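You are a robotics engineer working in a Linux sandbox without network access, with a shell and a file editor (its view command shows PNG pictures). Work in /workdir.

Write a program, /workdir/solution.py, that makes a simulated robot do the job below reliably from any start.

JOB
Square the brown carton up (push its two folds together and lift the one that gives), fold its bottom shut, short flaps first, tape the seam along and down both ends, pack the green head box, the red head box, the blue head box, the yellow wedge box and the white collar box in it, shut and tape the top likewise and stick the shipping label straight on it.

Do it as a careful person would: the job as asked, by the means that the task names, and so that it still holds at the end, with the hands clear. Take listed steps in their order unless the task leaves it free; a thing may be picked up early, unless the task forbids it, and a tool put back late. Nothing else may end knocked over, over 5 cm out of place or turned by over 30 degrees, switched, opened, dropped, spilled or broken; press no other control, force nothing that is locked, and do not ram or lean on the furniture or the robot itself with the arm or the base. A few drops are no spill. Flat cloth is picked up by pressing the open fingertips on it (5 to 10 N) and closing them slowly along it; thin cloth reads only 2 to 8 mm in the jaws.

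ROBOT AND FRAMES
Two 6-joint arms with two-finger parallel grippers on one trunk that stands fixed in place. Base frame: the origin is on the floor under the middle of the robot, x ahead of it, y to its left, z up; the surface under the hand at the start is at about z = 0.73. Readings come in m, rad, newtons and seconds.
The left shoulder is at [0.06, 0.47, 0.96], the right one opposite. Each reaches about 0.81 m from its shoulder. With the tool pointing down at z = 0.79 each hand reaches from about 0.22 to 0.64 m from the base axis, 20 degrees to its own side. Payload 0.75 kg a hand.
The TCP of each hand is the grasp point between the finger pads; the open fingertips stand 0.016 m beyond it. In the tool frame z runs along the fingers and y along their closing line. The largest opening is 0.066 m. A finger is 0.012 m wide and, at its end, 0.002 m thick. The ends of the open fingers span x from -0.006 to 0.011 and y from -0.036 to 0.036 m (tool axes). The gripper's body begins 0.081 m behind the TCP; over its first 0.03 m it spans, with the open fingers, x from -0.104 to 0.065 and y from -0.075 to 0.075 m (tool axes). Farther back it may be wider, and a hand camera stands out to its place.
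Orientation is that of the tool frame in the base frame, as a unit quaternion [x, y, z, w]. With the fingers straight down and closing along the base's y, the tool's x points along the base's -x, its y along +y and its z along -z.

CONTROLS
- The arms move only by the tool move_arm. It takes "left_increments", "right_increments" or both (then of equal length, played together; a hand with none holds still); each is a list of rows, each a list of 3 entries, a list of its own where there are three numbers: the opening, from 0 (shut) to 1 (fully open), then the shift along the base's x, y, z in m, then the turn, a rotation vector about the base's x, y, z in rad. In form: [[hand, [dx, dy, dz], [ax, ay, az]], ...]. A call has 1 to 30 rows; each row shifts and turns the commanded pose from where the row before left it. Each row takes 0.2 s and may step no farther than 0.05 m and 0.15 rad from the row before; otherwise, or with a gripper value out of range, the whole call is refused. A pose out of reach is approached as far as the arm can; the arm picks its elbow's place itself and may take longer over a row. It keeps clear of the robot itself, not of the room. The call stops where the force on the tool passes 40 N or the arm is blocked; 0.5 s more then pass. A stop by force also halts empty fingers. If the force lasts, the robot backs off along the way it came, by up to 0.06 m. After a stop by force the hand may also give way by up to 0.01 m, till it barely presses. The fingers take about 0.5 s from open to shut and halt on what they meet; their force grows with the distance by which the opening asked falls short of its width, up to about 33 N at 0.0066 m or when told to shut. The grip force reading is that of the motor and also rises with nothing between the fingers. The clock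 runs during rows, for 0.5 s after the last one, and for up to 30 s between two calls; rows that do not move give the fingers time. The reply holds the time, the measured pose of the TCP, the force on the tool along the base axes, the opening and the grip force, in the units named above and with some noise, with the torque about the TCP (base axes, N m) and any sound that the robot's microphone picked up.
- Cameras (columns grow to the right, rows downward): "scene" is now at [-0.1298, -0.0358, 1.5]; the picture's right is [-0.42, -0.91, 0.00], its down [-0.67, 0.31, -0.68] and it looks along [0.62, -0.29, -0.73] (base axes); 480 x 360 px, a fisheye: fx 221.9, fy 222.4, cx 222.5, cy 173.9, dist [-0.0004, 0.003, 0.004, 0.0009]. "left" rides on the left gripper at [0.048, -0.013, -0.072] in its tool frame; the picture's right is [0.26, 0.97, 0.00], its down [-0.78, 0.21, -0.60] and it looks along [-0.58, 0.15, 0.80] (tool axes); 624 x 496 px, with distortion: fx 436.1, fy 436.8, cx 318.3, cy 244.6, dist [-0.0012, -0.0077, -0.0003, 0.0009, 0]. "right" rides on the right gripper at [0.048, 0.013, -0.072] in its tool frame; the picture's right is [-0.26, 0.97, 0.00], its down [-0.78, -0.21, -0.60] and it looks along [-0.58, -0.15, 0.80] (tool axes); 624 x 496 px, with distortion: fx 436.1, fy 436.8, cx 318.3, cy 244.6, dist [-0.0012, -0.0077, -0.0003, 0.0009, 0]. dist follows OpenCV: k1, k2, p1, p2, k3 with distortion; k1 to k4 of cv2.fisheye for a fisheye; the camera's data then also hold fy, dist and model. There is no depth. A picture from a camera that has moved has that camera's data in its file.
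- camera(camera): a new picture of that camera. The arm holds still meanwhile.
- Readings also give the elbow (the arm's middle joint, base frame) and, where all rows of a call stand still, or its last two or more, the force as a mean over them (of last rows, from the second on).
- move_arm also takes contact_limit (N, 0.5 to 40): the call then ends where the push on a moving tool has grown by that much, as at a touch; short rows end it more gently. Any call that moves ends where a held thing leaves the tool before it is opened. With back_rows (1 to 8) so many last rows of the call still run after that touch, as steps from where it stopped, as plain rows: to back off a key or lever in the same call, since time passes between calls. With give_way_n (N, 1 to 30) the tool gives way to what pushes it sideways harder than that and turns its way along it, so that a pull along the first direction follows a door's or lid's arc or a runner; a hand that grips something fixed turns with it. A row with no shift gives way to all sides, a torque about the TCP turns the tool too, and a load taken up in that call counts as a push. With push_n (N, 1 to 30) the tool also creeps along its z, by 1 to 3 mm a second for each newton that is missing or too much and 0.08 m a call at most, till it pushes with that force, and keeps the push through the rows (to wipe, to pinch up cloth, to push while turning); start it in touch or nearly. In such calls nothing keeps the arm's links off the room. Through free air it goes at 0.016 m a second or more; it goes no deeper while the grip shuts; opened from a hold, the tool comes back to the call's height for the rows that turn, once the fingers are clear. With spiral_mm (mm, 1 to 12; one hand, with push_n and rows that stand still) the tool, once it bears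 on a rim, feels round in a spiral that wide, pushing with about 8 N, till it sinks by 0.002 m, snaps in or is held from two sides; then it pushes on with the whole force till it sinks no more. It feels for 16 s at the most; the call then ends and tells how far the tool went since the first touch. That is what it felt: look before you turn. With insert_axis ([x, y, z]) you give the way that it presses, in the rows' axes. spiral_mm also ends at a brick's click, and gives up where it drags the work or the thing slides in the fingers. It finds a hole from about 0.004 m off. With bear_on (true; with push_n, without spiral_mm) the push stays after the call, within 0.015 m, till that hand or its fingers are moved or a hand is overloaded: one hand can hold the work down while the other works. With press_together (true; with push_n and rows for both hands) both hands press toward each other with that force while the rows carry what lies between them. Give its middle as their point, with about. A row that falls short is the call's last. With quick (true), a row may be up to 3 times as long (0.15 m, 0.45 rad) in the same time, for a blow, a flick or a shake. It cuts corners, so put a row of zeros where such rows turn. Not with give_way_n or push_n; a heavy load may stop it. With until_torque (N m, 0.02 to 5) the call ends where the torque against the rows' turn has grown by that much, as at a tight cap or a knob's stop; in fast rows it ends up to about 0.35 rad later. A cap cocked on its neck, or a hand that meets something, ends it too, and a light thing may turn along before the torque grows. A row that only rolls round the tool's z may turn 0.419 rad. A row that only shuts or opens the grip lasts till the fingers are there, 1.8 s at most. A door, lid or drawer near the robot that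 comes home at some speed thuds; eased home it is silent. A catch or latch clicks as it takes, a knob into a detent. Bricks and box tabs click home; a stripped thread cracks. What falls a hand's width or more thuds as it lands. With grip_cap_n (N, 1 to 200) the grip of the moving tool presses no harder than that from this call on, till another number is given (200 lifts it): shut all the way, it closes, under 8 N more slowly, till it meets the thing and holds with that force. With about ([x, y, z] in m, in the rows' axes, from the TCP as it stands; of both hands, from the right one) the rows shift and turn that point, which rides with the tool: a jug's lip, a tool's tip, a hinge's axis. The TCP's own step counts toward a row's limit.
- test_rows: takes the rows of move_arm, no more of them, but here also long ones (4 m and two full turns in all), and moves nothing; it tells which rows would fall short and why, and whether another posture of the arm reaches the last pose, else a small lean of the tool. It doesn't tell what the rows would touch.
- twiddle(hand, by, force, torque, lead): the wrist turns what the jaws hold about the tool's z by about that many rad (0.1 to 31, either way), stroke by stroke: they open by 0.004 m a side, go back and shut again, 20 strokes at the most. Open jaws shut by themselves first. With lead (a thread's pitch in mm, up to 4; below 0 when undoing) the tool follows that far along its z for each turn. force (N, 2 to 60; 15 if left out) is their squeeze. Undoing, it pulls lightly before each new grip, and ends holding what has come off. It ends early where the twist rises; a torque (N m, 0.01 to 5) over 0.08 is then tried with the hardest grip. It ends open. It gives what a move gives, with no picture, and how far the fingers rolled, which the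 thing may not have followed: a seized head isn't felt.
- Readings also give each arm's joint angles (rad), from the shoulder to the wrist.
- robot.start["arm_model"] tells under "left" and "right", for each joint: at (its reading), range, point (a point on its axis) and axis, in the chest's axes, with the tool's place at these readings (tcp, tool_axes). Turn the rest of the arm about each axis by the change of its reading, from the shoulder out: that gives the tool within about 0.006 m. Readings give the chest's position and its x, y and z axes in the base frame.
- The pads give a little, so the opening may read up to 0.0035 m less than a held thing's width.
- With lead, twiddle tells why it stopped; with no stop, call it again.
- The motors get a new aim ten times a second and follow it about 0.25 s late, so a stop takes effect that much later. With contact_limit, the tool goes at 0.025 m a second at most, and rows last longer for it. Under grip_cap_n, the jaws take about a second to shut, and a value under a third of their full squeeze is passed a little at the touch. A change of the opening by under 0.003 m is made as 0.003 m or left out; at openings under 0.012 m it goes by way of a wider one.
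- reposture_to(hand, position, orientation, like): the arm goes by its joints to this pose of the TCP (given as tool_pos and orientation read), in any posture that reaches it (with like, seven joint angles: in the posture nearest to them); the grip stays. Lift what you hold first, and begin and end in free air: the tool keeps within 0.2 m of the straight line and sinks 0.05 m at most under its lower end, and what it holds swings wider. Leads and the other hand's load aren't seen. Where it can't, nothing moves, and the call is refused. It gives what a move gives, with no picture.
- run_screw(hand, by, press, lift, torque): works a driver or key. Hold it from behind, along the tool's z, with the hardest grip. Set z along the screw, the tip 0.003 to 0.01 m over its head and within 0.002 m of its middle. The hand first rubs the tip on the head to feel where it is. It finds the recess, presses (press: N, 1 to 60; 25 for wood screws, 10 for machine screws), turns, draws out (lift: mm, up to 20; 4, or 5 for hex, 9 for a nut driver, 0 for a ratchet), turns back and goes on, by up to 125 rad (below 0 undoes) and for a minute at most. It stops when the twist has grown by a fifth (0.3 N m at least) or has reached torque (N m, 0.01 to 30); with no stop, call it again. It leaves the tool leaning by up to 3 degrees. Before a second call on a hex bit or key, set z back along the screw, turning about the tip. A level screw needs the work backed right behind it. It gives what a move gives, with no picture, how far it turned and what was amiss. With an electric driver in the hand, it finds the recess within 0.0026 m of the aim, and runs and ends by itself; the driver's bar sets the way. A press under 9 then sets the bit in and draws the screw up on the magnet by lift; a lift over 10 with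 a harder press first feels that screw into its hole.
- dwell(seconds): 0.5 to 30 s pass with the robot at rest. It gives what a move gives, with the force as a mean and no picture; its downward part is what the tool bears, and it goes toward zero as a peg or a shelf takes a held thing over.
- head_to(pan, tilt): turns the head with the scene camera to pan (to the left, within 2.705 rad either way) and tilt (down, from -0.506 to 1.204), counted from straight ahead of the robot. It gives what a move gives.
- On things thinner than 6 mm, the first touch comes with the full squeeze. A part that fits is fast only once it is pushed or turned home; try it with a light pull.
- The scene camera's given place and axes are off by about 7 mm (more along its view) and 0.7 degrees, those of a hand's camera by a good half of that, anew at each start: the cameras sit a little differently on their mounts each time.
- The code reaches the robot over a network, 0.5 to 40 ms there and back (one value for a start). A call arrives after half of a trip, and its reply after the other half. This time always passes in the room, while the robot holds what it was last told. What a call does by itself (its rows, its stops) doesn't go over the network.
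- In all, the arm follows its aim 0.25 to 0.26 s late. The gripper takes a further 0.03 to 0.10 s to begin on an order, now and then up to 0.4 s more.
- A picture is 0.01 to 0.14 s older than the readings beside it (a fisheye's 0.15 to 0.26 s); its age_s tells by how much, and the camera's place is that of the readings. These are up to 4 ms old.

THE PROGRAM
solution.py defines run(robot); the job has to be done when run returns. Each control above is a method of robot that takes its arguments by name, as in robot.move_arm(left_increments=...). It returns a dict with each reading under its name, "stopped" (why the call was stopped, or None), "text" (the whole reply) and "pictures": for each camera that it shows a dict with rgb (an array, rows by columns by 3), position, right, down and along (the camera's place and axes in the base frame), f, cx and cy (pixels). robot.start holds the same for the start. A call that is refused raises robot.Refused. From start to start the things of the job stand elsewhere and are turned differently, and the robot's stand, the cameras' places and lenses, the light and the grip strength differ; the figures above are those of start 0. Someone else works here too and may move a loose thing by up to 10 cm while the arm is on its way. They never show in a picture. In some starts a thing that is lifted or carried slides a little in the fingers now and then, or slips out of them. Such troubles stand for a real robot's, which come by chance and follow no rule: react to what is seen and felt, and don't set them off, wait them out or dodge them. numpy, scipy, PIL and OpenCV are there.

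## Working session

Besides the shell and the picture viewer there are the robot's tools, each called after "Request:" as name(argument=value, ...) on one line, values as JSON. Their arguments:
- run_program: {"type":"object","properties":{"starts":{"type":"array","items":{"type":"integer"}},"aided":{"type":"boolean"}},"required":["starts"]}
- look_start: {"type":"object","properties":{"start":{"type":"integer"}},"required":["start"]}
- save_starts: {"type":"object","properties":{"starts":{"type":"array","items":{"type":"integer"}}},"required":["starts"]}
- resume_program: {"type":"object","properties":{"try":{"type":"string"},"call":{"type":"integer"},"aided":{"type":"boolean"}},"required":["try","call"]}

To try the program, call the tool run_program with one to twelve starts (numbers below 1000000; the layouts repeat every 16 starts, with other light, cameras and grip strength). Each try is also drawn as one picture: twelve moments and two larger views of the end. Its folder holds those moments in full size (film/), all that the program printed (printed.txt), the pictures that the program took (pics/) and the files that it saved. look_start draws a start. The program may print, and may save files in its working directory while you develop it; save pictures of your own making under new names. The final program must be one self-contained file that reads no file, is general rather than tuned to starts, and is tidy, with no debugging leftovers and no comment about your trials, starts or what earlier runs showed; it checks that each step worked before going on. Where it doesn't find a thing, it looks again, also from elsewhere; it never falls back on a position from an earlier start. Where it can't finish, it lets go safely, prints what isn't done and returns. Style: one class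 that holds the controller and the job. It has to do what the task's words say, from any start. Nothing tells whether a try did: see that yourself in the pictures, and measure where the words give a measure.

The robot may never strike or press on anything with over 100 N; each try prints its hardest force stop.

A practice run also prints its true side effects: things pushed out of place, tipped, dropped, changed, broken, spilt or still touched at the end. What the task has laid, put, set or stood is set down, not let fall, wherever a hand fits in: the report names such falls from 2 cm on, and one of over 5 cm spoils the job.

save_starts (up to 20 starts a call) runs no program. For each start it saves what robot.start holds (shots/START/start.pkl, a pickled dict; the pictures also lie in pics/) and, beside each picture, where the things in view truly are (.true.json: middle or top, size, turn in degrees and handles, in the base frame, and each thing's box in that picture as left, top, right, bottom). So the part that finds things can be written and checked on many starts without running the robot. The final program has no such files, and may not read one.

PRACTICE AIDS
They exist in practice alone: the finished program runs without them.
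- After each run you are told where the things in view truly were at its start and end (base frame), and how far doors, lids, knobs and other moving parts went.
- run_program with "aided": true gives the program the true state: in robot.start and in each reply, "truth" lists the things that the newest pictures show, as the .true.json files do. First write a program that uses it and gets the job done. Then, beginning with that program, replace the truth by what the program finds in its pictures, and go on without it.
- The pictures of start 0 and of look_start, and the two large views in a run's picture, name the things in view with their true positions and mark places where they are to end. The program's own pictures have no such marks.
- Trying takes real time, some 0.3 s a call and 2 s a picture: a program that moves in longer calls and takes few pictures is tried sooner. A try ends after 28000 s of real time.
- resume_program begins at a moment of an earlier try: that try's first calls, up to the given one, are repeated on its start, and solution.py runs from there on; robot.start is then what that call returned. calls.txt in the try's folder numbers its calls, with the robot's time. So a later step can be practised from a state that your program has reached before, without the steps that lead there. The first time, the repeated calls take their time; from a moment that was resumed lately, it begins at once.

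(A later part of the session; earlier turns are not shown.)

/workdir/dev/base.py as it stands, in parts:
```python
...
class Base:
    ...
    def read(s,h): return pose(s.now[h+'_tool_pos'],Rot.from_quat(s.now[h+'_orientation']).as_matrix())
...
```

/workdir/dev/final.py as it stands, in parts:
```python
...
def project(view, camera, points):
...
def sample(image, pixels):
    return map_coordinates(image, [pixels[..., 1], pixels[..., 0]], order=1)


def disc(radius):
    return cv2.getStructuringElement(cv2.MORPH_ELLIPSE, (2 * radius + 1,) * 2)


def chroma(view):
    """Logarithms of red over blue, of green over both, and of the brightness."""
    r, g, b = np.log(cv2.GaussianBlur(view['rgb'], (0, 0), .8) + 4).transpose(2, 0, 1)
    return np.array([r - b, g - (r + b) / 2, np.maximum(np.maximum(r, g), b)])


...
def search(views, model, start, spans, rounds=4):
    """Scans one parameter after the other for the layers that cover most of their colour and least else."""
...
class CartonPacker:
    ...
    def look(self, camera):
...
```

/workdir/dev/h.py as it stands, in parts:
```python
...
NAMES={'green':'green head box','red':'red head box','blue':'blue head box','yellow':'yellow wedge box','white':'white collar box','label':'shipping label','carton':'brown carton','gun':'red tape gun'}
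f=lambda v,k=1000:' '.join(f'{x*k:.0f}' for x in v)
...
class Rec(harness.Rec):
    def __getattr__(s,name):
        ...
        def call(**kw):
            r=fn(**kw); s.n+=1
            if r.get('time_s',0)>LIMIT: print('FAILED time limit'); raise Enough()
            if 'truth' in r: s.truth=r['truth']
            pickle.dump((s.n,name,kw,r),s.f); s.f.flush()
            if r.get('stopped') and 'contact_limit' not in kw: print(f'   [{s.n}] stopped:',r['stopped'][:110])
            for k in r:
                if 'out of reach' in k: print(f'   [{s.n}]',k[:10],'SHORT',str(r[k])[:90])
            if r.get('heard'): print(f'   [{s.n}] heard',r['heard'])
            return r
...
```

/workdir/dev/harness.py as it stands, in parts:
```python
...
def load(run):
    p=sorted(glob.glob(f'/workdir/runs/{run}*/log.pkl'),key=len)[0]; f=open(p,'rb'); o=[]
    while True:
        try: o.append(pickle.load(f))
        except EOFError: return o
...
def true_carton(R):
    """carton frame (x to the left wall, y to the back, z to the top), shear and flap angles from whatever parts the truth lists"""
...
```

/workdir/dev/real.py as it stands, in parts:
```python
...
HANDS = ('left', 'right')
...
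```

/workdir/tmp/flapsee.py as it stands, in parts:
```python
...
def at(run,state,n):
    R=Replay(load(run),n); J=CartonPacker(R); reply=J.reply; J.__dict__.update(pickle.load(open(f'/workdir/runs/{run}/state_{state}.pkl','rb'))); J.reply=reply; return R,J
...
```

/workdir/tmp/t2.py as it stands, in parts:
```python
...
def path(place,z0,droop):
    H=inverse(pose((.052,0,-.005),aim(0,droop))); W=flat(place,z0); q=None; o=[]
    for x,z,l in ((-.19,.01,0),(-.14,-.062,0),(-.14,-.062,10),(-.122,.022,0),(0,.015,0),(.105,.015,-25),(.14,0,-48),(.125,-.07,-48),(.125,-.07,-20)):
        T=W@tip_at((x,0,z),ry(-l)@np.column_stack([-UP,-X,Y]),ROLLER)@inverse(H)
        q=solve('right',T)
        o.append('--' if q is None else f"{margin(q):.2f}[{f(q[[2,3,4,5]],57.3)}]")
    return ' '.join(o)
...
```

```bash
cd /workdir; cat > tmp/crease.py <<'E'
import sys,re,glob,numpy as np
for d in sorted(sum((glob.glob(f'/workdir/runs/{a}*') for a in sys.argv[1:]),[])):
    t=open(d+'/printed.txt').read()
    if '== step 3' not in t: continue
    t=t.split('== step 3')[1].split('== step 4')[0]
    o=[]
    for a in (128,140,150):
        m=re.search(rf"^\d+ \{{[^}}]*: {a}\}} L\((.*?)\) e\((.*?)\) F\((.*?)\) w\d+ R\((.*?)\) e\((.*?)\) F\((.*?)\).*true\((.*?) h(\d+) c(\d+).*b\[(.*?)\] err\((.*?) h",t,re.M)
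        if not m: continue
        v=lambda k:np.array([float(x) if x!='?' else np.nan for x in m[k].split()])
        h=np.radians(float(m[8])); A=np.array([[np.cos(h),np.sin(h)],[-np.sin(h),np.cos(h)]]); c=v(7)[:2]
        l,r=A@(v(1)[:2]-c),A@(v(4)[:2]-c); e=A@v(11)[:2]
        o.append(f"L{l[0]:.0f},{l[1]:.0f},{v(1)[2]-902:.0f} F{v(3)[2]:.0f} R{r[0]:.0f},{r[1]:.0f},{v(4)[2]-902:.0f} F{v(6)[2]:.0f} [{m[10]}]"+(f" c{m[9]} e{e[0]:.0f},{e[1]:.0f}" if a==128 else ''))
    print(d.split('/')[-1].replace('start',''),*o,sep=' | ')
E
python3 tmp/crease.py 098 099
```

```text
098_48 | L91,24,-21 F5 R-89,25,-22 F4 [-1 138 -5 134] c88 e0,2 | L96,22,-28 F7 R-94,23,-27 F6 [-1 155 -6 153] | L97,22,-30 F3 R-95,24,-29 F10 [-1 159 -6 158]
098_49 | L88,23,-23 F5 R-91,22,-24 F4 [? 138 -6 133] c92 e1,-0 | L92,23,-26 F9 R-97,21,-29 F5 [? 156 -7 145] | L96,22,-30 F4 R-97,20,-31 F9 [? 159 -7 158]
098_50 | L91,20,-19 F4 R-87,19,-25 F4 [-0 149 -6 123] c87 e6,-2 | L93,20,-22 F8 R-89,17,-29 F9 [-0 159 -6 130] | L101,22,-29 F3 R-88,17,-29 F12 [-0 158 -8 151]
098_52 | L89,29,-22 F6 R-92,26,-23 F4 [-1 144 -5 132] c91 e-1,7 | L94,28,-28 F6 R-97,27,-27 F8 [-1 159 -7 150] | L96,27,-32 F4 R-96,27,-28 F12 [-1 159 -7 159]
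098_53 | L89,21,-21 F7 R-89,20,-22 F5 [0 134 -5 134] c88 e2,-0 | L94,21,-26 F7 R-95,21,-28 F6 [0 153 -6 148] | L97,21,-30 F3 R-97,20,-30 F9 [0 159 -6 158]
098_54 | L86,32,-18 F10 R-92,25,-15 F16 [0 122 5 132] c90 e-1,8 | L88,31,-22 F13 R-94,26,-19 F18 [0 133 9 144]
098_55 | L87,28,-20 F8 R-90,26,-21 F11 [0 133 10 133] c91 e-1,6 | L91,28,-24 F10 R-92,25,-24 F13 [0 143 12 145] | L93,29,-24 F7 R-94,26,-26 F16 [0 147 13 152]
098_56 | L92,26,-19 F9 R-89,22,-22 F5 [0 142 -7 132] c89 e3,2 | L97,21,-31 F6 R-95,20,-29 F5 [0 158 -8 155] | L98,21,-32 F5 R-94,20,-30 F10 [0 159 -7 158]
098_58 | L88,20,-20 F4 R-90,20,-24 F5 [0 144 -5 128] c89 e3,-1 | L92,20,-25 F5 R-95,20,-29 F7 [0 159 -6 142] | L100,19,-30 F4 R-94,18,-30 F12 [0 159 -7 158]
098_60 | L90,23,-20 F8 R-88,18,-23 F3 [0 141 -5 130] c89 e2,-1 | L97,23,-27 F6 R-94,18,-28 F5 [0 158 -7 152] | L99,22,-30 F4 R-94,18,-29 F8 [0 159 -7 158]
098_62 | L91,14,-22 F7 R-92,16,-23 F4 [-1 145 -6 135] c87 e1,-4 | L97,13,-30 F7 R-96,16,-28 F6 [-1 159 -6 155] | L99,13,-31 F3 R-94,16,-29 F11 [-1 159 -6 158]
098_63 | L85,29,-20 F8 R-95,26,-23 F4 [0 144 -6 129] c88 e-2,5 | L90,28,-25 F8 R-99,24,-28 F5 [0 159 -9 146] | L93,27,-30 F5 R-99,24,-28 F10 [0 159 -9 158]
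099_64 | L88,26,-22 F5 R-92,24,-23 F3 [0 143 -6 131] c89 e1,3 | L93,27,-28 F7 R-97,24,-28 F4 [0 159 -8 148] | L97,26,-32 F4 R-96,24,-29 F10 [0 159 -7 158]
099_65 | L85,21,-18 F3 R-92,20,-22 F6 [? 144 -4 118] c87 e1,-2 | L89,20,-23 F5 R-96,19,-27 F8 [? 159 -4 131] | L92,20,-25 F4 R-96,21,-28 F12 [? 159 -5 142]
099_66 | L92,25,-14 F11 R-84,16,-19 F9 [0 133 -1 115] c90 e9,-0 | L94,25,-15 F19 R-84,14,-20 F13 [0 139 -2 119] | L95,26,-15 F18 R-89,12,-26 F11 [0 158 -2 119]
099_67 | L83,26,-17 F10 R-96,23,-22 F6 [0 143 -7 127] c92 e-3,4 | L90,25,-27 F7 R-101,23,-28 F7 [0 160 -9 153] | L92,24,-29 F3 R-100,21,-30 F11 [0 159 -9 157]
099_68 | L86,31,-20 F4 R-91,26,-24 F6 [0 145 -5 125] c90 e0,6 | L89,30,-24 F6 R-96,26,-28 F9 [0 159 -6 135] | L94,29,-29 F3 R-96,27,-29 F11 [0 158 -8 153]
099_70 | L85,28,-12 F15 R-92,25,-18 F11 [0 130 -2 118] c90 e-1,6 | L85,28,-12 F19 R-94,24,-21 F15 [0 136 -2 120]
099_71 | L87,26,-18 F8 R-89,29,-21 F6 [0 130 9 129] c92 e-1,5 | L90,26,-23 F9 R-92,28,-24 F9 [0 142 12 142] | L93,26,-24 F9 R-95,28,-26 F12 [0 147 12 150]
099_73 | L90,30,-22 F6 R-90,28,-23 F4 [0 141 -6 132] c90 e2,7 | L97,29,-28 F6 R-97,27,-28 F5 [0 158 -8 152] | L98,29,-30 F5 R-96,26,-30 F10 [0 160 -8 158]
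099_75 | L89,27,-16 F9 R-85,23,-16 F12 [0 124 8 123] c89 e4,7 | L94,28,-23 F13 R-89,23,-23 F13 [0 146 13 143] | L98,29,-24 F9 R-90,23,-24 F16 [0 150 13 150]
099_76 | L90,26,-15 F12 R-88,21,-14 F16 [0 121 2 120] c89 e3,4 | L90,27,-16 F17 R-89,20,-14 F25 [0 124 1 123]
099_77 | L88,19,-13 F13 R-88,12,-21 F6 [-0 140 -2 115] c92 e3,-5 | L88,20,-14 F17 R-95,10,-26 F6 [-0 157 -3 118] | L89,21,-14 F17 R-93,11,-27 F10 [-0 159 -3 118]
099_78 | L86,20,-12 F14 R-90,14,-19 F10 [0 134 -1 112] c87 e1,-4 | L87,20,-13 F17 R-94,10,-24 F9 [0 152 -2 116] | L87,21,-13 F18 R-96,10,-27 F12 [0 158 -2 116]
```

```bash
cd /workdir; cat > tmp/tr.py <<'E'
import sys; sys.path.insert(0,'/workdir/dev')
from h import *
run,a,b=sys.argv[1],int(sys.argv[2]),int(sys.argv[3]); names=sys.argv[4:]
class Q:
    def T(s): return {t['name']:t for t in s.truth}
for n,name,kw,r in load(run):
    if a<=n<=b:
        o=''
        if 'truth' in r:
            q=harness.Rec.__new__(harness.Rec); q.__dict__['truth']=r['truth']
            try:
                C,sh,fl=harness.true_carton(q); x=C[:3,0]*np.sign(C[1,0]); o=f"C({f(C[:3,3])} h{np.degrees(np.arctan2(x[1],x[0])):.0f} t{np.degrees(np.arccos(min(1,np.abs(C[2,:3]).max()))):.0f})"
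            except Exception as e: o='?'
            for k in names:
                t=q.T().get(NAMES[k]); o+=f" {k}({f(t['centre'])} {t['yaw']:.0f})" if t else f' {k}?'
        if 'left_tool_pos' in r:
            print(n,name[:5],''.join(k[0].upper() for k in HANDS if k+'_increments' in kw or kw.get('hand')==k),*[f"{h[0]}({f(r[h+'_tool_pos'])}) F({f(r[h+'_wrist_force'],1)}) w{r[h+'_width']*1e3:.0f}" for h in HANDS],o,(r.get('stopped') or '')[:40],r.get('heard',''))
        else: print(n,name,kw.get('camera'),o)
E
python3 tmp/tr.py 099_start66 210 226; python3 tmp/tr.py 099_start76 200 212
```

```text
210 move_ R l(198 -90 887) F(-11 2 -2) w0 r(358 -83 928) F(15 1 32) w0 C(289 -89 852 h91 t1)  
211 move_ LR l(193 -93 888) F(-0 -4 0) w0 r(354 -83 929) F(4 2 5) w0 C(284 -93 853 h94 t1) stopped in row 3 (right hand): the force 
212 dwell  l(193 -93 888) F(0 -2 -1) w0 r(354 -83 929) F(4 1 6) w0 C(284 -93 853 h94 t1)  
213 move_ L l(165 -80 1030) F(0 -0 -2) w0 r(354 -83 929) F(5 2 5) w0 C(285 -93 853 h94 t1)  
214 move_ R l(165 -81 1031) F(0 -0 -3) w0 r(370 -107 1065) F(-1 1 -4) w0 C(317 -108 970 h90 t19)  
215 camera scene C(317 -108 970 h90 t19)
216 repos L l(164 -79 1026) F(-0 -5 -0) w0 r(370 -107 1066) F(-0 -1 -3) w0 C(316 -109 971 h90 t19)  
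217 move_ L l(310 538 1052) F(2 1 2) w0 r(372 -109 1071) F(-0 0 -0) w0 C(374 -63 854 h162 t0)  
218 repos R l(310 538 1052) F(3 0 1) w0 r(370 -110 1066) F(3 2 1) w0 C(374 -63 854 h162 t0)  
219 move_ R l(309 537 1051) F(1 -0 1) w0 r(206 -700 1046) F(2 -0 1) w0 C(401 86 854 h0 t0)  
220 camera scene C(401 86 854 h0 t0)
221 camera scene C(401 86 854 h0 t0)
222 camera scene C(401 86 854 h0 t0)
223 camera scene C(401 86 854 h0 t0)
224 move_ L l(131 -10 1000) F(-0 4 -1) w66 r(205 -699 1046) F(0 -1 0) w0 C(374 -63 854 h162 t0)  
225 camera scene C(374 -63 854 h162 t0)
226 camera left C(374 -63 854 h162 t0)
200 move_ L l(184 -94 970) F(-11 8 6) w0 r(354 -79 931) F(8 -1 7) w0 C(280 -97 855 h93 t1)  
201 move_ L l(195 -95 970) F(-14 7 10) w0 r(361 -84 932) F(13 -1 9) w0 C(285 -99 856 h91 t1)  
202 move_ L l(201 -95 969) F(-14 6 15) w0 r(365 -86 932) F(13 -1 9) w0 C(287 -100 855 h90 t1)  
203 move_ L l(218 -98 969) F(-21 16 23) w0 r(376 -95 932) F(18 -6 12) w0 C(295 -105 856 h86 t1)  
204 move_ L l(224 -98 968) F(-20 10 29) w0 r(379 -97 932) F(18 -3 8) w0 C(299 -106 855 h85 t1)  
205 move_ L l(222 -99 967) F(-3 3 2) w0 r(382 -98 931) F(2 1 2) w0 C(302 -107 855 h84 t1) stopped in row 1 (left hand): the force  
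206 dwell  l(221 -100 968) F(-2 0 2) w0 r(382 -99 932) F(1 1 2) w0 C(302 -108 855 h84 t0)  
207 move_ L l(224 -74 1113) F(0 0 -3) w0 r(382 -99 932) F(1 -0 1) w0 C(302 -106 855 h84 t0)  
208 move_ R l(224 -74 1114) F(0 -1 -2) w0 r(468 -144 1121) F(-1 -0 -2) w0 C(315 -51 858 h68 t30)  
209 camera scene C(315 -51 858 h68 t30)
210 repos L l(222 -72 1107) F(2 -5 1) w0 r(467 -144 1121) F(-0 0 -1) w0 C(315 -51 858 h68 t30)  
211 move_ L l(303 548 1048) F(3 2 1) w0 r(468 -144 1123) F(-1 -1 -2) w0 C(315 -50 858 h68 t30)  
212 repos R l(303 548 1048) F(3 2 1) w0 r(398 -123 1069) F(5 3 1) w0 C(315 -50 858 h68 t30)  
```

```bash
cd /workdir; grep -n -E 'refind|heard|stopped|^==|#packed' runs/099_start68/printed.txt | grep -v rip | cut -c1-150 | head -50
```

```text
2:29 refind carton scene True 393 -289 62 err -5,-0,-1
3:== step 0 finding the things @29 t=65.0 real=143
4:32 refind red left True 411 120 95 err -3,-1,-1
5:45 refind blue left True 272 -23 45 err -2,3,-1
6:52 refind green scene False 527 81 121 err -3,0,-0
7:   [56] heard thud
8:60 refind yellow right True 450 -70 74 err -3,-2,-1
9:68 refind blue scene False 255 335 60 err -41,56,-33
10:75 refind blue scene False 255 335 60 err -41,56,-33
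11:76 refind carton scene True 393 -289 62 err ?
13:84 refind carton scene True 319 -203 64 err ?
15:91 refind carton scene True 336 -152 88 err ?
16:== step 1 laying the things out @91 t=180.8 real=318
17:92 refind carton scene True 335 -153 88 err ?
18:== laid @92 t=180.8 real=320
35:== opened @121 t=217.8 real=372
36:122 refind carton scene True 338 -109 87 err ?
38:131 refind carton scene True 340 -139 91 err ?
39:== laid @131 t=232.4 real=395
56:== opened @160 t=269.2 real=462
66:== opened @180 t=301.1 real=513
67:== step 2 squaring the carton @180 t=301.1 real=513
72:== step 3 standing it on its top @190 t=320.8 real=540
104:== step 4 folding the bottom shut @260 t=430.7 real=731
109:== at taping @269 t=450.9 real=764
110:271 refind gun right True 349 -711 21 err -11,-2,-1
113:== gun @277 t=466.9 real=791
148:   [319] heard snap
181:   [358] heard snap
183:== step 5 taping the bottom @366 t=631.4 real=1097
191:== flipped @378 t=659.1 real=1129
197:== step 6 standing the carton upright @394 t=700.9 real=1173
198:396 refind green left True 528 80 121 err -2,-1,-0
199:406 refind green left True 581 106 118 err -9,12,-1
200:408 refind green left True 587 92 118 err -3,-2,-1
202:410 refind green left True 590 91 118 err -0,-3,-1
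203:419 refind blue scene False 255 335 60 err ?
204:427 refind green left True 555 112 120 err -2,-2,-1
208:#packed green 0.7 [ 5. 47.]
209:== step 7 packing the green box @443 t=760.1 real=1254
210:445 refind red left True 330 260 90 err -1,0,-1
214:#packed red 0.77 [  4. -42.]
215:== step 8 packing the red box @461 t=791.0 real=1298
216:463 refind blue left False 255 335 60 err ?
217:464 refind blue scene False 255 335 60 err ?
218:466 refind blue scene False 255 335 60 err ?
219:468 refind blue right False 255 335 60 err ?
220:471 refind blue left False 255 335 60 err ?
221:473 refind blue left False 255 335 60 err ?
222:476 refind blue right False 255 335 60 err ?
```

```bash
cd /workdir; python3 tmp/tr.py 099_start68 45 76 blue red | cut -c1-200; python3 tmp/tr.py 099_start68 77 470 blue | grep -v 'blue?' | cut -c1-170 | awk '{k=$0; sub(/.*blue/,"",k); if(k!=p) print; p=k}' | head
```

```text
45 camera left C(364 -356 736 h63 t0) blue(274 -26 747 46) red(331 260 746 -89)
46 move_ L l(277 -24 805) F(-3 3 1) w59 r(224 -712 1047) F(1 0 -0) w66 C(364 -356 737 h63 t0) blue(274 -26 747 46) red(331 260 746 -89)  
47 move_ L l(278 -23 802) F(-0 -1 1) w59 r(224 -712 1047) F(-0 0 1) w66 C(364 -356 737 h63 t0) blue(274 -26 747 46) red(331 260 746 -89)  
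48 move_ L l(278 -24 757) F(-0 -1 2) w59 r(224 -712 1047) F(1 -0 0) w66 C(364 -356 737 h63 t0) blue(274 -26 747 46) red(331 260 746 -89)  
49 move_ L l(277 -23 757) F(0 -1 1) w59 r(224 -712 1047) F(1 -0 0) w66 C(364 -356 737 h63 t0) blue(274 -26 747 46) red(331 260 746 -89)  
50 move_ L l(278 -21 756) F(-1 0 1) w35 r(224 -711 1047) F(0 0 0) w66 C(364 -356 737 h63 t0) blue(273 -26 748 46) red(331 260 746 -89)  
51 move_ L l(276 -21 807) F(1 0 -7) w35 r(224 -711 1047) F(-0 -0 1) w66 C(364 -356 737 h63 t0) blue(272 -24 799 46) red(331 260 746 -89)  
52 camera scene C(364 -356 737 h63 t0) blue(272 -24 799 46) red(331 260 746 -89)
53 move_ L l(258 335 812) F(3 -2 -8) w35 r(225 -711 1047) F(-0 -0 -0) w66 C(364 -356 736 h63 t0) blue(256 332 802 61) red(331 260 746 -89)  
54 move_ L l(257 338 770) F(0 0 -3) w35 r(225 -711 1047) F(0 -1 1) w66 C(364 -356 736 h63 t0) blue(254 332 760 61) red(331 260 746 -89)  
55 move_ L l(256 338 757) F(-4 7 16) w35 r(225 -711 1047) F(-0 -0 0) w66 C(364 -356 736 h63 t0) blue(253 332 747 61) red(331 260 746 -89)  
56 move_ L l(254 339 754) F(-2 1 2) w59 r(225 -711 1047) F(-0 -1 0) w66 C(364 -356 736 h63 t0) blue(296 279 20 -87) red(331 260 746 -89)  thud
57 move_ L l(254 336 816) F(1 0 -3) w59 r(225 -711 1047) F(-0 -0 1) w66 C(364 -356 736 h63 t0) blue(296 279 20 -87) red(331 260 746 -89)  
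58 move_ L l(300 548 1047) F(-0 1 -2) w59 r(225 -711 1047) F(1 0 0) w66 C(364 -356 736 h63 t0) blue(296 279 20 -87) red(331 260 746 -89)  
59 move_ R l(301 549 1049) F(0 0 -2) w59 r(415 -144 804) F(-3 -2 1) w66 C(364 -356 736 h63 t0) blue(296 279 20 -87) red(331 260 746 -89)  
60 camera right C(364 -356 736 h63 t0) blue(296 279 20 -87) red(331 260 746 -89)
61 move_ R l(301 549 1049) F(1 0 -1) w59 r(450 -57 803) F(-2 -3 1) w66 C(364 -356 736 h63 t0) blue(296 279 20 -87) red(331 260 746 -89)  
62 move_ R l(301 549 1049) F(0 1 -2) w59 r(451 -57 802) F(-4 -3 1) w66 C(364 -356 736 h63 t0) blue(296 279 20 -87) red(331 260 746 -89)  
63 move_ R l(301 549 1050) F(0 -1 -1) w59 r(449 -58 798) F(0 1 0) w66 C(364 -356 736 h63 t0) blue(296 279 20 -87) red(331 260 746 -89)  
64 move_ R l(301 549 1050) F(-1 -0 -0) w59 r(447 -60 754) F(-1 0 2) w66 C(364 -356 736 h63 t0) blue(296 279 20 -87) red(331 260 746 -89)  
65 move_ R l(301 549 1050) F(-0 0 -1) w59 r(449 -58 755) F(-3 -4 1) w66 C(364 -356 736 h63 t0) blue(296 279 20 -87) red(331 260 746 -89)  
66 move_ R l(301 549 1050) F(-0 0 -2) w59 r(450 -56 756) F(-2 -2 2) w39 C(364 -356 736 h63 t0) blue(296 279 20 -87) red(331 260 746 -89)  
67 move_ R l(301 549 1050) F(0 -0 -1) w59 r(450 -58 806) F(1 0 -4) w39 C(364 -356 736 h63 t0) blue(296 279 20 -87) red(331 260 746 -89)  
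68 camera scene C(364 -356 736 h63 t0) blue(296 279 20 -87) red(331 260 746 -89)
69 move_ R l(301 549 1051) F(0 0 -1) w59 r(561 -382 809) F(1 1 -0) w39 C(364 -356 736 h63 t0) blue(296 279 20 -87) red(331 260 746 -89)  
70 move_ R l(301 549 1051) F(1 0 -1) w59 r(560 -383 766) F(0 1 -0) w39 C(364 -356 736 h63 t0) blue(296 279 20 -87) red(331 260 746 -89)  
71 move_ R l(301 549 1051) F(-0 -0 -0) w59 r(560 -382 755) F(-4 -0 5) w39 C(364 -356 736 h63 t0) blue(296 279 20 -87) red(331 260 746 -89)  
72 move_ R l(301 549 1051) F(0 1 0) w59 r(560 -382 752) F(-2 -0 2) w64 C(364 -356 736 h63 t0) blue(296 279 20 -87) red(331 260 746 -89)  
73 move_ R l(301 549 1051) F(0 1 1) w59 r(560 -382 812) F(-1 -0 -3) w64 C(364 -356 736 h63 t0) blue(296 279 20 -87) red(331 260 746 -89)  
74 move_ R l(301 550 1051) F(1 -0 -1) w59 r(225 -712 1046) F(2 -3 1) w64 C(364 -356 739 h63 t1) blue(296 279 20 -87) red(331 260 746 -89)  
75 camera scene C(364 -356 739 h63 t1) blue(296 279 20 -87) red(331 260 746 -89)
76 camera scene C(364 -356 739 h63 t1) blue(296 279 20 -87) red(331 260 746 -89)
77 move_ R l(301 550 1051) F(1 1 0) w59 r(353 -149 818) F(-2 -3 1) w0 C(364 -356 736 h63 t0) blue(296 279 20 -87)  
84 camera scene ? blue(296 279 20 -87)
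85 move_ L l(310 -95 822) F(-4 6 1) w0 r(224 -711 1046) F(2 -2 1) w0 C(292 -271 736 h64 t0) blue(296 279 20 -87)  
91 camera scene C(337 -228 736 h89 t0) blue(296 279 20 -87)
93 repos L l(279 -58 832) F(2 -5 -2) w0 r(350 -258 824) F(0 1 -2) w0 C(337 -228 736 h89 t0) blue(296 279 20 -87)  
96 move_ L l(354 -18 744) F(-1 1 2) w0 r(351 -257 824) F(1 1 -0) w0 C(337 -228 736 h89 t0) blue(296 279 20 -87) stopped in row 7 (left hand): the force  
97 move_ L l(354 -18 743) F(4 -4 7) w0 r(351 -257 824) F(1 -0 1) w0 C(337 -228 736 h89 t0) blue(296 279 20 -87)  
101 move_ R l(354 -18 744) F(1 -1 -0) w0 r(328 -436 743) F(-2 1 3) w0 C(337 -228 736 h89 t0) blue(296 279 20 -87) stopped in row 6 (right hand): the force 
102 move_ R l(354 -18 744) F(0 -1 0) w0 r(329 -436 749) F(-1 -0 -3) w0 C(337 -228 736 h89 t0) blue(296 279 20 -87)  
121 camera scene C(338 -184 736 h87 t0) blue(296 279 20 -87)
```

```bash
cd /workdir; cat > tmp/stops.py <<'E'
import sys; sys.path.insert(0,'/workdir/dev')
from h import *
for d in sorted(glob.glob('/workdir/runs/09[89]*')):
    run=os.path.basename(d); last=None
    for n,name,kw,r in load(run):
        if 'left_tool_pos' not in r: continue
        why=r.get('stopped') or next((k for k in r if 'out of reach' in k),None)
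        if why and last is not None:
            for h in HANDS:
                if h+'_increments' not in kw and np.linalg.norm(last[h+'_wrist_force'])>7:
                    print(run[1:],n,h,f(last[h+'_wrist_force'],1),'->',f(r[h+'_wrist_force'],1),'moved',f(np.subtract(r[h+'_tool_pos'],last[h+'_tool_pos'])),why[18:70])
        last=r
E
python3 tmp/stops.py | awk '{c[$3 $NF]++; if(c[$3 $NF]<=5) print}' | head -40
```

```text
98_start49 297 right 2 0 9 -> -0 -1 3 moved 2 -1 0 left hand): the force on the tool passed its limit a
98_start52 260 right 3 2 9 -> 0 -0 2 moved 2 -1 0 left hand): the force on the tool passed its limit a
98_start55 120 left 4 -5 5 -> 1 -1 -0 moved 0 -1 0 right hand): the force on the tool changed by as muc
98_start56 305 right 1 1 10 -> -0 -1 3 moved 2 -1 0 left hand): the force on the tool passed its limit a
98_start56 354 right 2 3 10 -> 0 -1 2 moved 2 -1 0 left hand): the force on the tool passed its limit a
98_start58 277 right 1 3 10 -> 1 -1 3 moved 2 -1 1 left hand): the force on the tool passed its limit a
98_start60 129 left 3 -7 5 -> 0 -2 0 moved 0 -1 0 right hand): the force on the tool changed by as muc
98_start62 131 left 3 -6 4 -> 1 -1 -1 moved 0 -1 1 right hand): the force on the tool changed by as muc
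98_start62 279 left -2 6 26 -> -1 0 5 moved 0 -1 5 right hand): the held thing left the tool; the comma
98_start63 108 left 5 -6 6 -> -0 -0 0 moved -1 -0 -0 right hand): the force on the tool changed by as muc
99_start65 169 left -2 8 3 -> -1 1 -0 moved 2 2 -0 right hand): the force on the tool passed its limit 
99_start68 101 left 3 -4 6 -> 1 -1 -0 moved 0 -1 1 right hand): the force on the tool changed by as muc
```

```bash
cd /workdir; python3 - <<'E'
import sys; sys.path.insert(0,'/workdir/dev')
from h import *
L=load('099_start68'); print([(n,kw['camera']) for n,name,kw,r in L if name=='camera' and n<80]); print([(n,kw['camera']) for n,name,kw,r in L if name=='camera' and 460<n<480])
E
cat tmp/pic.py; python3 tmp/pic.py 3 .8 099_start68:29,463,471,473,468,476
```

```text
[(6, 'scene'), (8, 'right'), (10, 'right'), (12, 'right'), (14, 'right'), (16, 'right'), (19, 'left'), (21, 'left'), (23, 'left'), (25, 'left'), (27, 'left'), (29, 'scene'), (32, 'left'), (38, 'scene'), (45, 'left'), (52, 'scene'), (60, 'right'), (68, 'scene'), (75, 'scene'), (76, 'scene')]
[(461, 'left'), (463, 'left'), (464, 'scene'), (466, 'scene'), (468, 'right'), (471, 'left'), (473, 'left'), (476, 'right'), (478, 'right')]
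"""pic.py cols scale run:n ... : montage of pictures by the harness's call numbers"""
import sys; sys.path.insert(0,'/workdir/dev')
from h import *
cols,sc=int(sys.argv[1]),float(sys.argv[2]); o=[]; C={}
for a in sys.argv[3:]:
    run,ns=a.split(':'); L=C.get(run) or C.setdefault(run,{c[0]:c for c in load(run)})
    for n in ns.split(','):
        for cam,p in L[int(n)][3].get('pictures',{}).items():
            im=p['rgb'][...,::-1]
            im=im[::-1,::-1] if cam!='scene' else im[60:300,70:390]
            im=cv2.resize(im,(int(624*sc),int(480*sc)),interpolation=cv2.INTER_AREA if cam!='scene' else cv2.INTER_CUBIC); im=np.clip(im*min(2.2,max(1,235/np.percentile(im,99))),0,255).astype(np.uint8)
            cv2.putText(im,f'{run[4:]}:{n}',(3,14),0,.5,(0,255,255)); o.append(im)
o+=[o[0]*0]*(-len(o)%cols); cv2.imwrite('/workdir/tmp/a.png',np.vstack([np.hstack(o[i:i+cols]) for i in range(0,len(o),cols)]))
```

View /workdir/tmp/a.png

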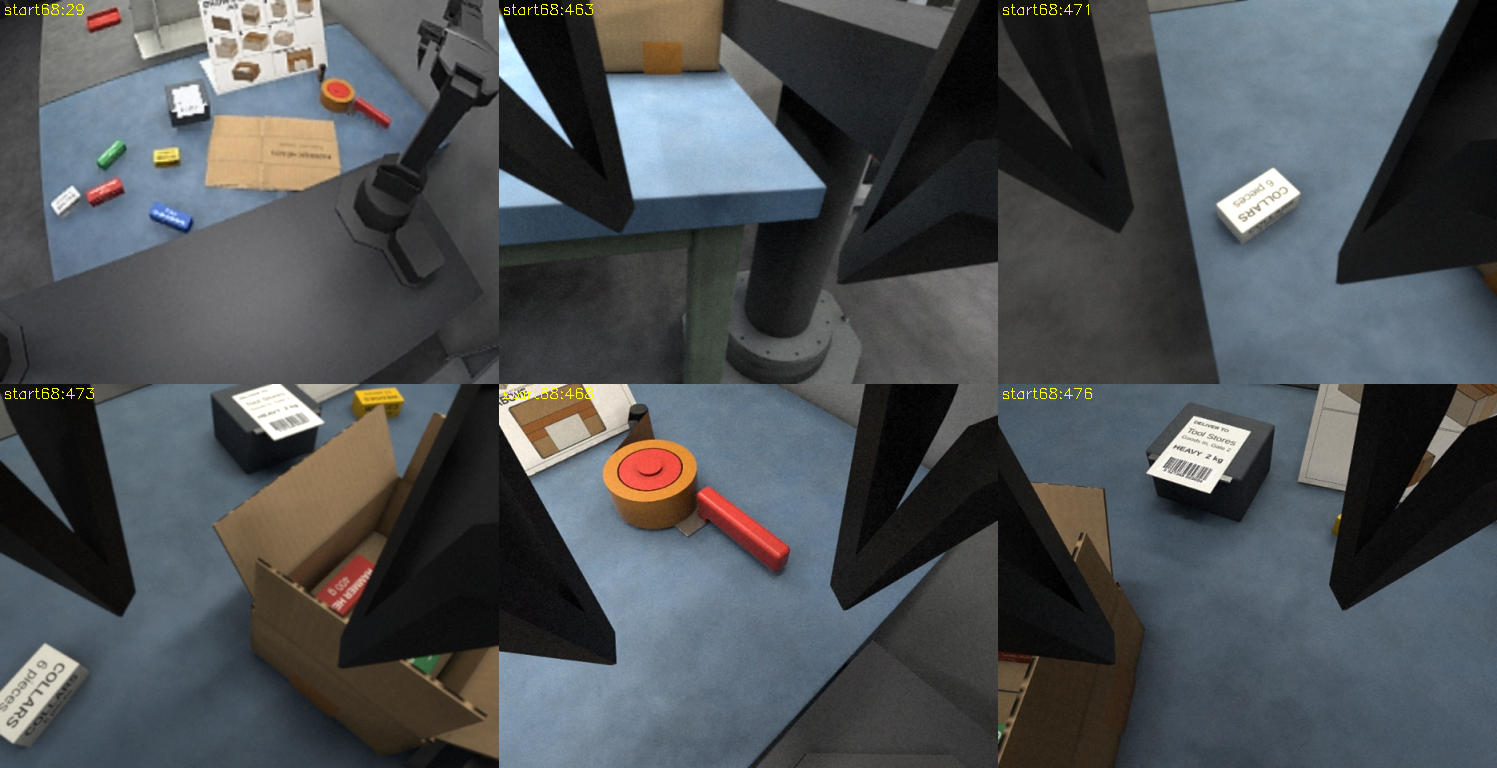

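```bash
cd /workdir; cat tmp/flapsee.py | head -20; cat > tmp/tab.py <<'E'
from flapsee import *
import re
seen=set(); ims=[]
for d in sorted(glob.glob('/workdir/runs/09[6-9]*'))[::-1]:
    run=os.path.basename(d); lay=int(run.split('start')[1])%16
    if lay in seen: continue
    m=re.search(r'== step 0 .*@(\d+)',open(d+'/printed.txt').read())
    if not m: continue
    seen.add(lay); n=int(m[1]); L=load(run); k=max(c[0] for c in L if c[1]=='camera' and c[2]['camera']=='scene' and c[0]<=n)
    R,J=at(run,n,k); view=J.look('scene')
    x,y=np.mgrid[.1:.9:.005,-1.1:.7:.005]; grid=np.dstack([x,y,0*x+TABLE])
    px=project(view,view['pose'],grid.reshape(-1,3))
    warm,green,bright=[sample(c,px).reshape(x.shape) for c in chroma(view)-J.mats['scene'][:,None,None]]
    mask=np.uint8((np.abs(warm)<.12)&(np.abs(green)<.1)&(bright>-.8))
    mask=cv2.morphologyEx(mask,cv2.MORPH_OPEN,disc(2))
    hull=cv2.convexHull(grid[mask>0][:,:2].astype(np.float32))[:,0]
    print(lay,run,'left',[round(y[i][mask[i]>0].max(),3) if mask[i].any() else None for i in (35,60,90)],'right',[round(y[i][mask[i]>0].min(),3) if mask[i].any() else None for i in (45,70,90)],'far',x[mask>0].max().round(3),'near',x[mask>0].min().round(3),'hull',hull.min(0),hull.max(0))
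    rgb=np.dstack([sample(view['rgb'][...,c],px).reshape(x.shape) for c in (2,1,0)]); rgb[mask>0,1]+=50
    ims.append(np.clip(rgb*1.2,0,255).astype(np.uint8)[::-1,::-1])
ims+=[ims[0]*0]*(-len(ims)%4); cv2.imwrite('a.png',np.vstack([np.hstack(ims[i:i+4]) for i in range(0,len(ims),4)]))
E
cd tmp; python3 tab.py | sed 's/np.float64//g' | sort -n
```

```text
import sys; sys.path.insert(0,'/workdir/dev')
from h import *
import re,os
class Replay:
    class Refused(Exception): pass
    def __init__(s,L,n): s.L={c[0]:c for c in L}; s.n=n; s.start=next(c[3] for c in L[::-1] if c[0]<=n and 'left_tool_pos' in c[3]); s.truth=s.L[n][3]['truth']
    def camera(s,camera): return s.L[s.n][3]
    def T(s): return {t['name']:t for t in s.truth}
def at(run,state,n):
    R=Replay(load(run),n); J=CartonPacker(R); reply=J.reply; J.__dict__.update(pickle.load(open(f'/workdir/runs/{run}/state_{state}.pkl','rb'))); J.reply=reply; return R,J
if __name__=='__main__':
  for d in sorted(glob.glob('/workdir/runs/091*')):
    run=os.path.basename(d); txt=open(d+'/printed.txt').read()
    for step in (4,12):
        m=re.search(rf'== step {step} .* @(\d+)',txt)
        if not m: continue
        n=int(m[1]); R,J=at(run,n,n); t=time.time(); s=J.see_carton(doubt=.02,flaps=(30,0,30,0)); print(run[9:],step,f'{s:.2f}',tcarton(R,J),round(time.time()-t,1))
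0 099_start64 left [(0.41), (0.415), (0.41)] right [(-0.84), (-0.835), (-0.835)] far 0.88 near 0.21 hull [ 0.21 -0.84] [0.88  0.415]
1 099_start65 left [(0.41), (0.415), (0.41)] right [(-0.835), (-0.835), (-0.835)] far 0.885 near 0.215 hull [ 0.215 -0.84 ] [0.885 0.415]
2 099_start66 left [(0.37), (0.38), (0.38)] right [(-0.88), (-0.88), (-0.875)] far 0.845 near 0.135 hull [ 0.135 -0.885] [0.845 0.385]
3 099_start67 left [(0.36), (0.36), (0.36)] right [(-0.89), (-0.89), (-0.89)] far 0.88 near 0.205 hull [ 0.205 -0.89 ] [0.88 0.36]
4 099_start68 left [(0.315), (0.315), (0.315)] right [(-0.94), (-0.94), (-0.94)] far 0.885 near 0.165 hull [ 0.165 -0.945] [0.885 0.315]
5 098_start53 left [(0.365), (0.365), (0.365)] right [(-0.89), (-0.895), (-0.89)] far 0.885 near 0.215 hull [ 0.215 -0.895] [0.885 0.365]
6 099_start70 left [(0.31), (0.315), (0.31)] right [(-0.94), (-0.94), (-0.94)] far 0.88 near 0.2 hull [ 0.2  -0.94] [0.88  0.315]
7 099_start71 left [(0.415), (0.415), (0.415)] right [(-0.84), (-0.84), (-0.835)] far 0.88 near 0.22 hull [ 0.22 -0.84] [0.88 0.42]
8 098_start56 left [(0.37), (0.37), (0.37)] right [(-0.885), (-0.885), (-0.885)] far 0.89 near 0.21 hull [ 0.21  -0.885] [0.89  0.375]
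9 099_start73 left [(0.42), (0.42), (0.42)] right [(-0.835), (-0.835), (-0.835)] far 0.825 near 0.125 hull [ 0.125 -0.835] [0.825 0.425]
10 098_start58 left [(0.415), (0.415), (0.415)] right [(-0.84), (-0.84), (-0.835)] far 0.88 near 0.22 hull [ 0.22 -0.84] [0.88 0.42]
11 099_start75 left [(0.365), (0.37), (0.365)] right [(-0.885), (-0.885), (-0.885)] far 0.88 near 0.21 hull [ 0.21  -0.885] [0.88 0.37]
12 099_start76 left [(0.415), (0.42), (0.42)] right [(-0.835), (-0.835), (-0.835)] far 0.885 near 0.22 hull [ 0.22  -0.835] [0.885 0.425]
13 099_start77 left [(0.47), (0.47), (0.47)] right [(-0.78), (-0.78), (-0.78)] far 0.885 near 0.23 hull [ 0.23 -0.78] [0.885 0.475]
14 099_start78 left [(0.315), (0.32), (0.32)] right [(-0.935), (-0.935), (-0.935)] far 0.89 near 0.215 hull [ 0.215 -0.935] [0.89 0.32]
15 098_start63 left [(0.41), (0.415), (0.41)] right [(-0.845), (-0.845), (-0.845)] far 0.885 near 0.205 hull [ 0.205 -0.845] [0.885 0.415]
```

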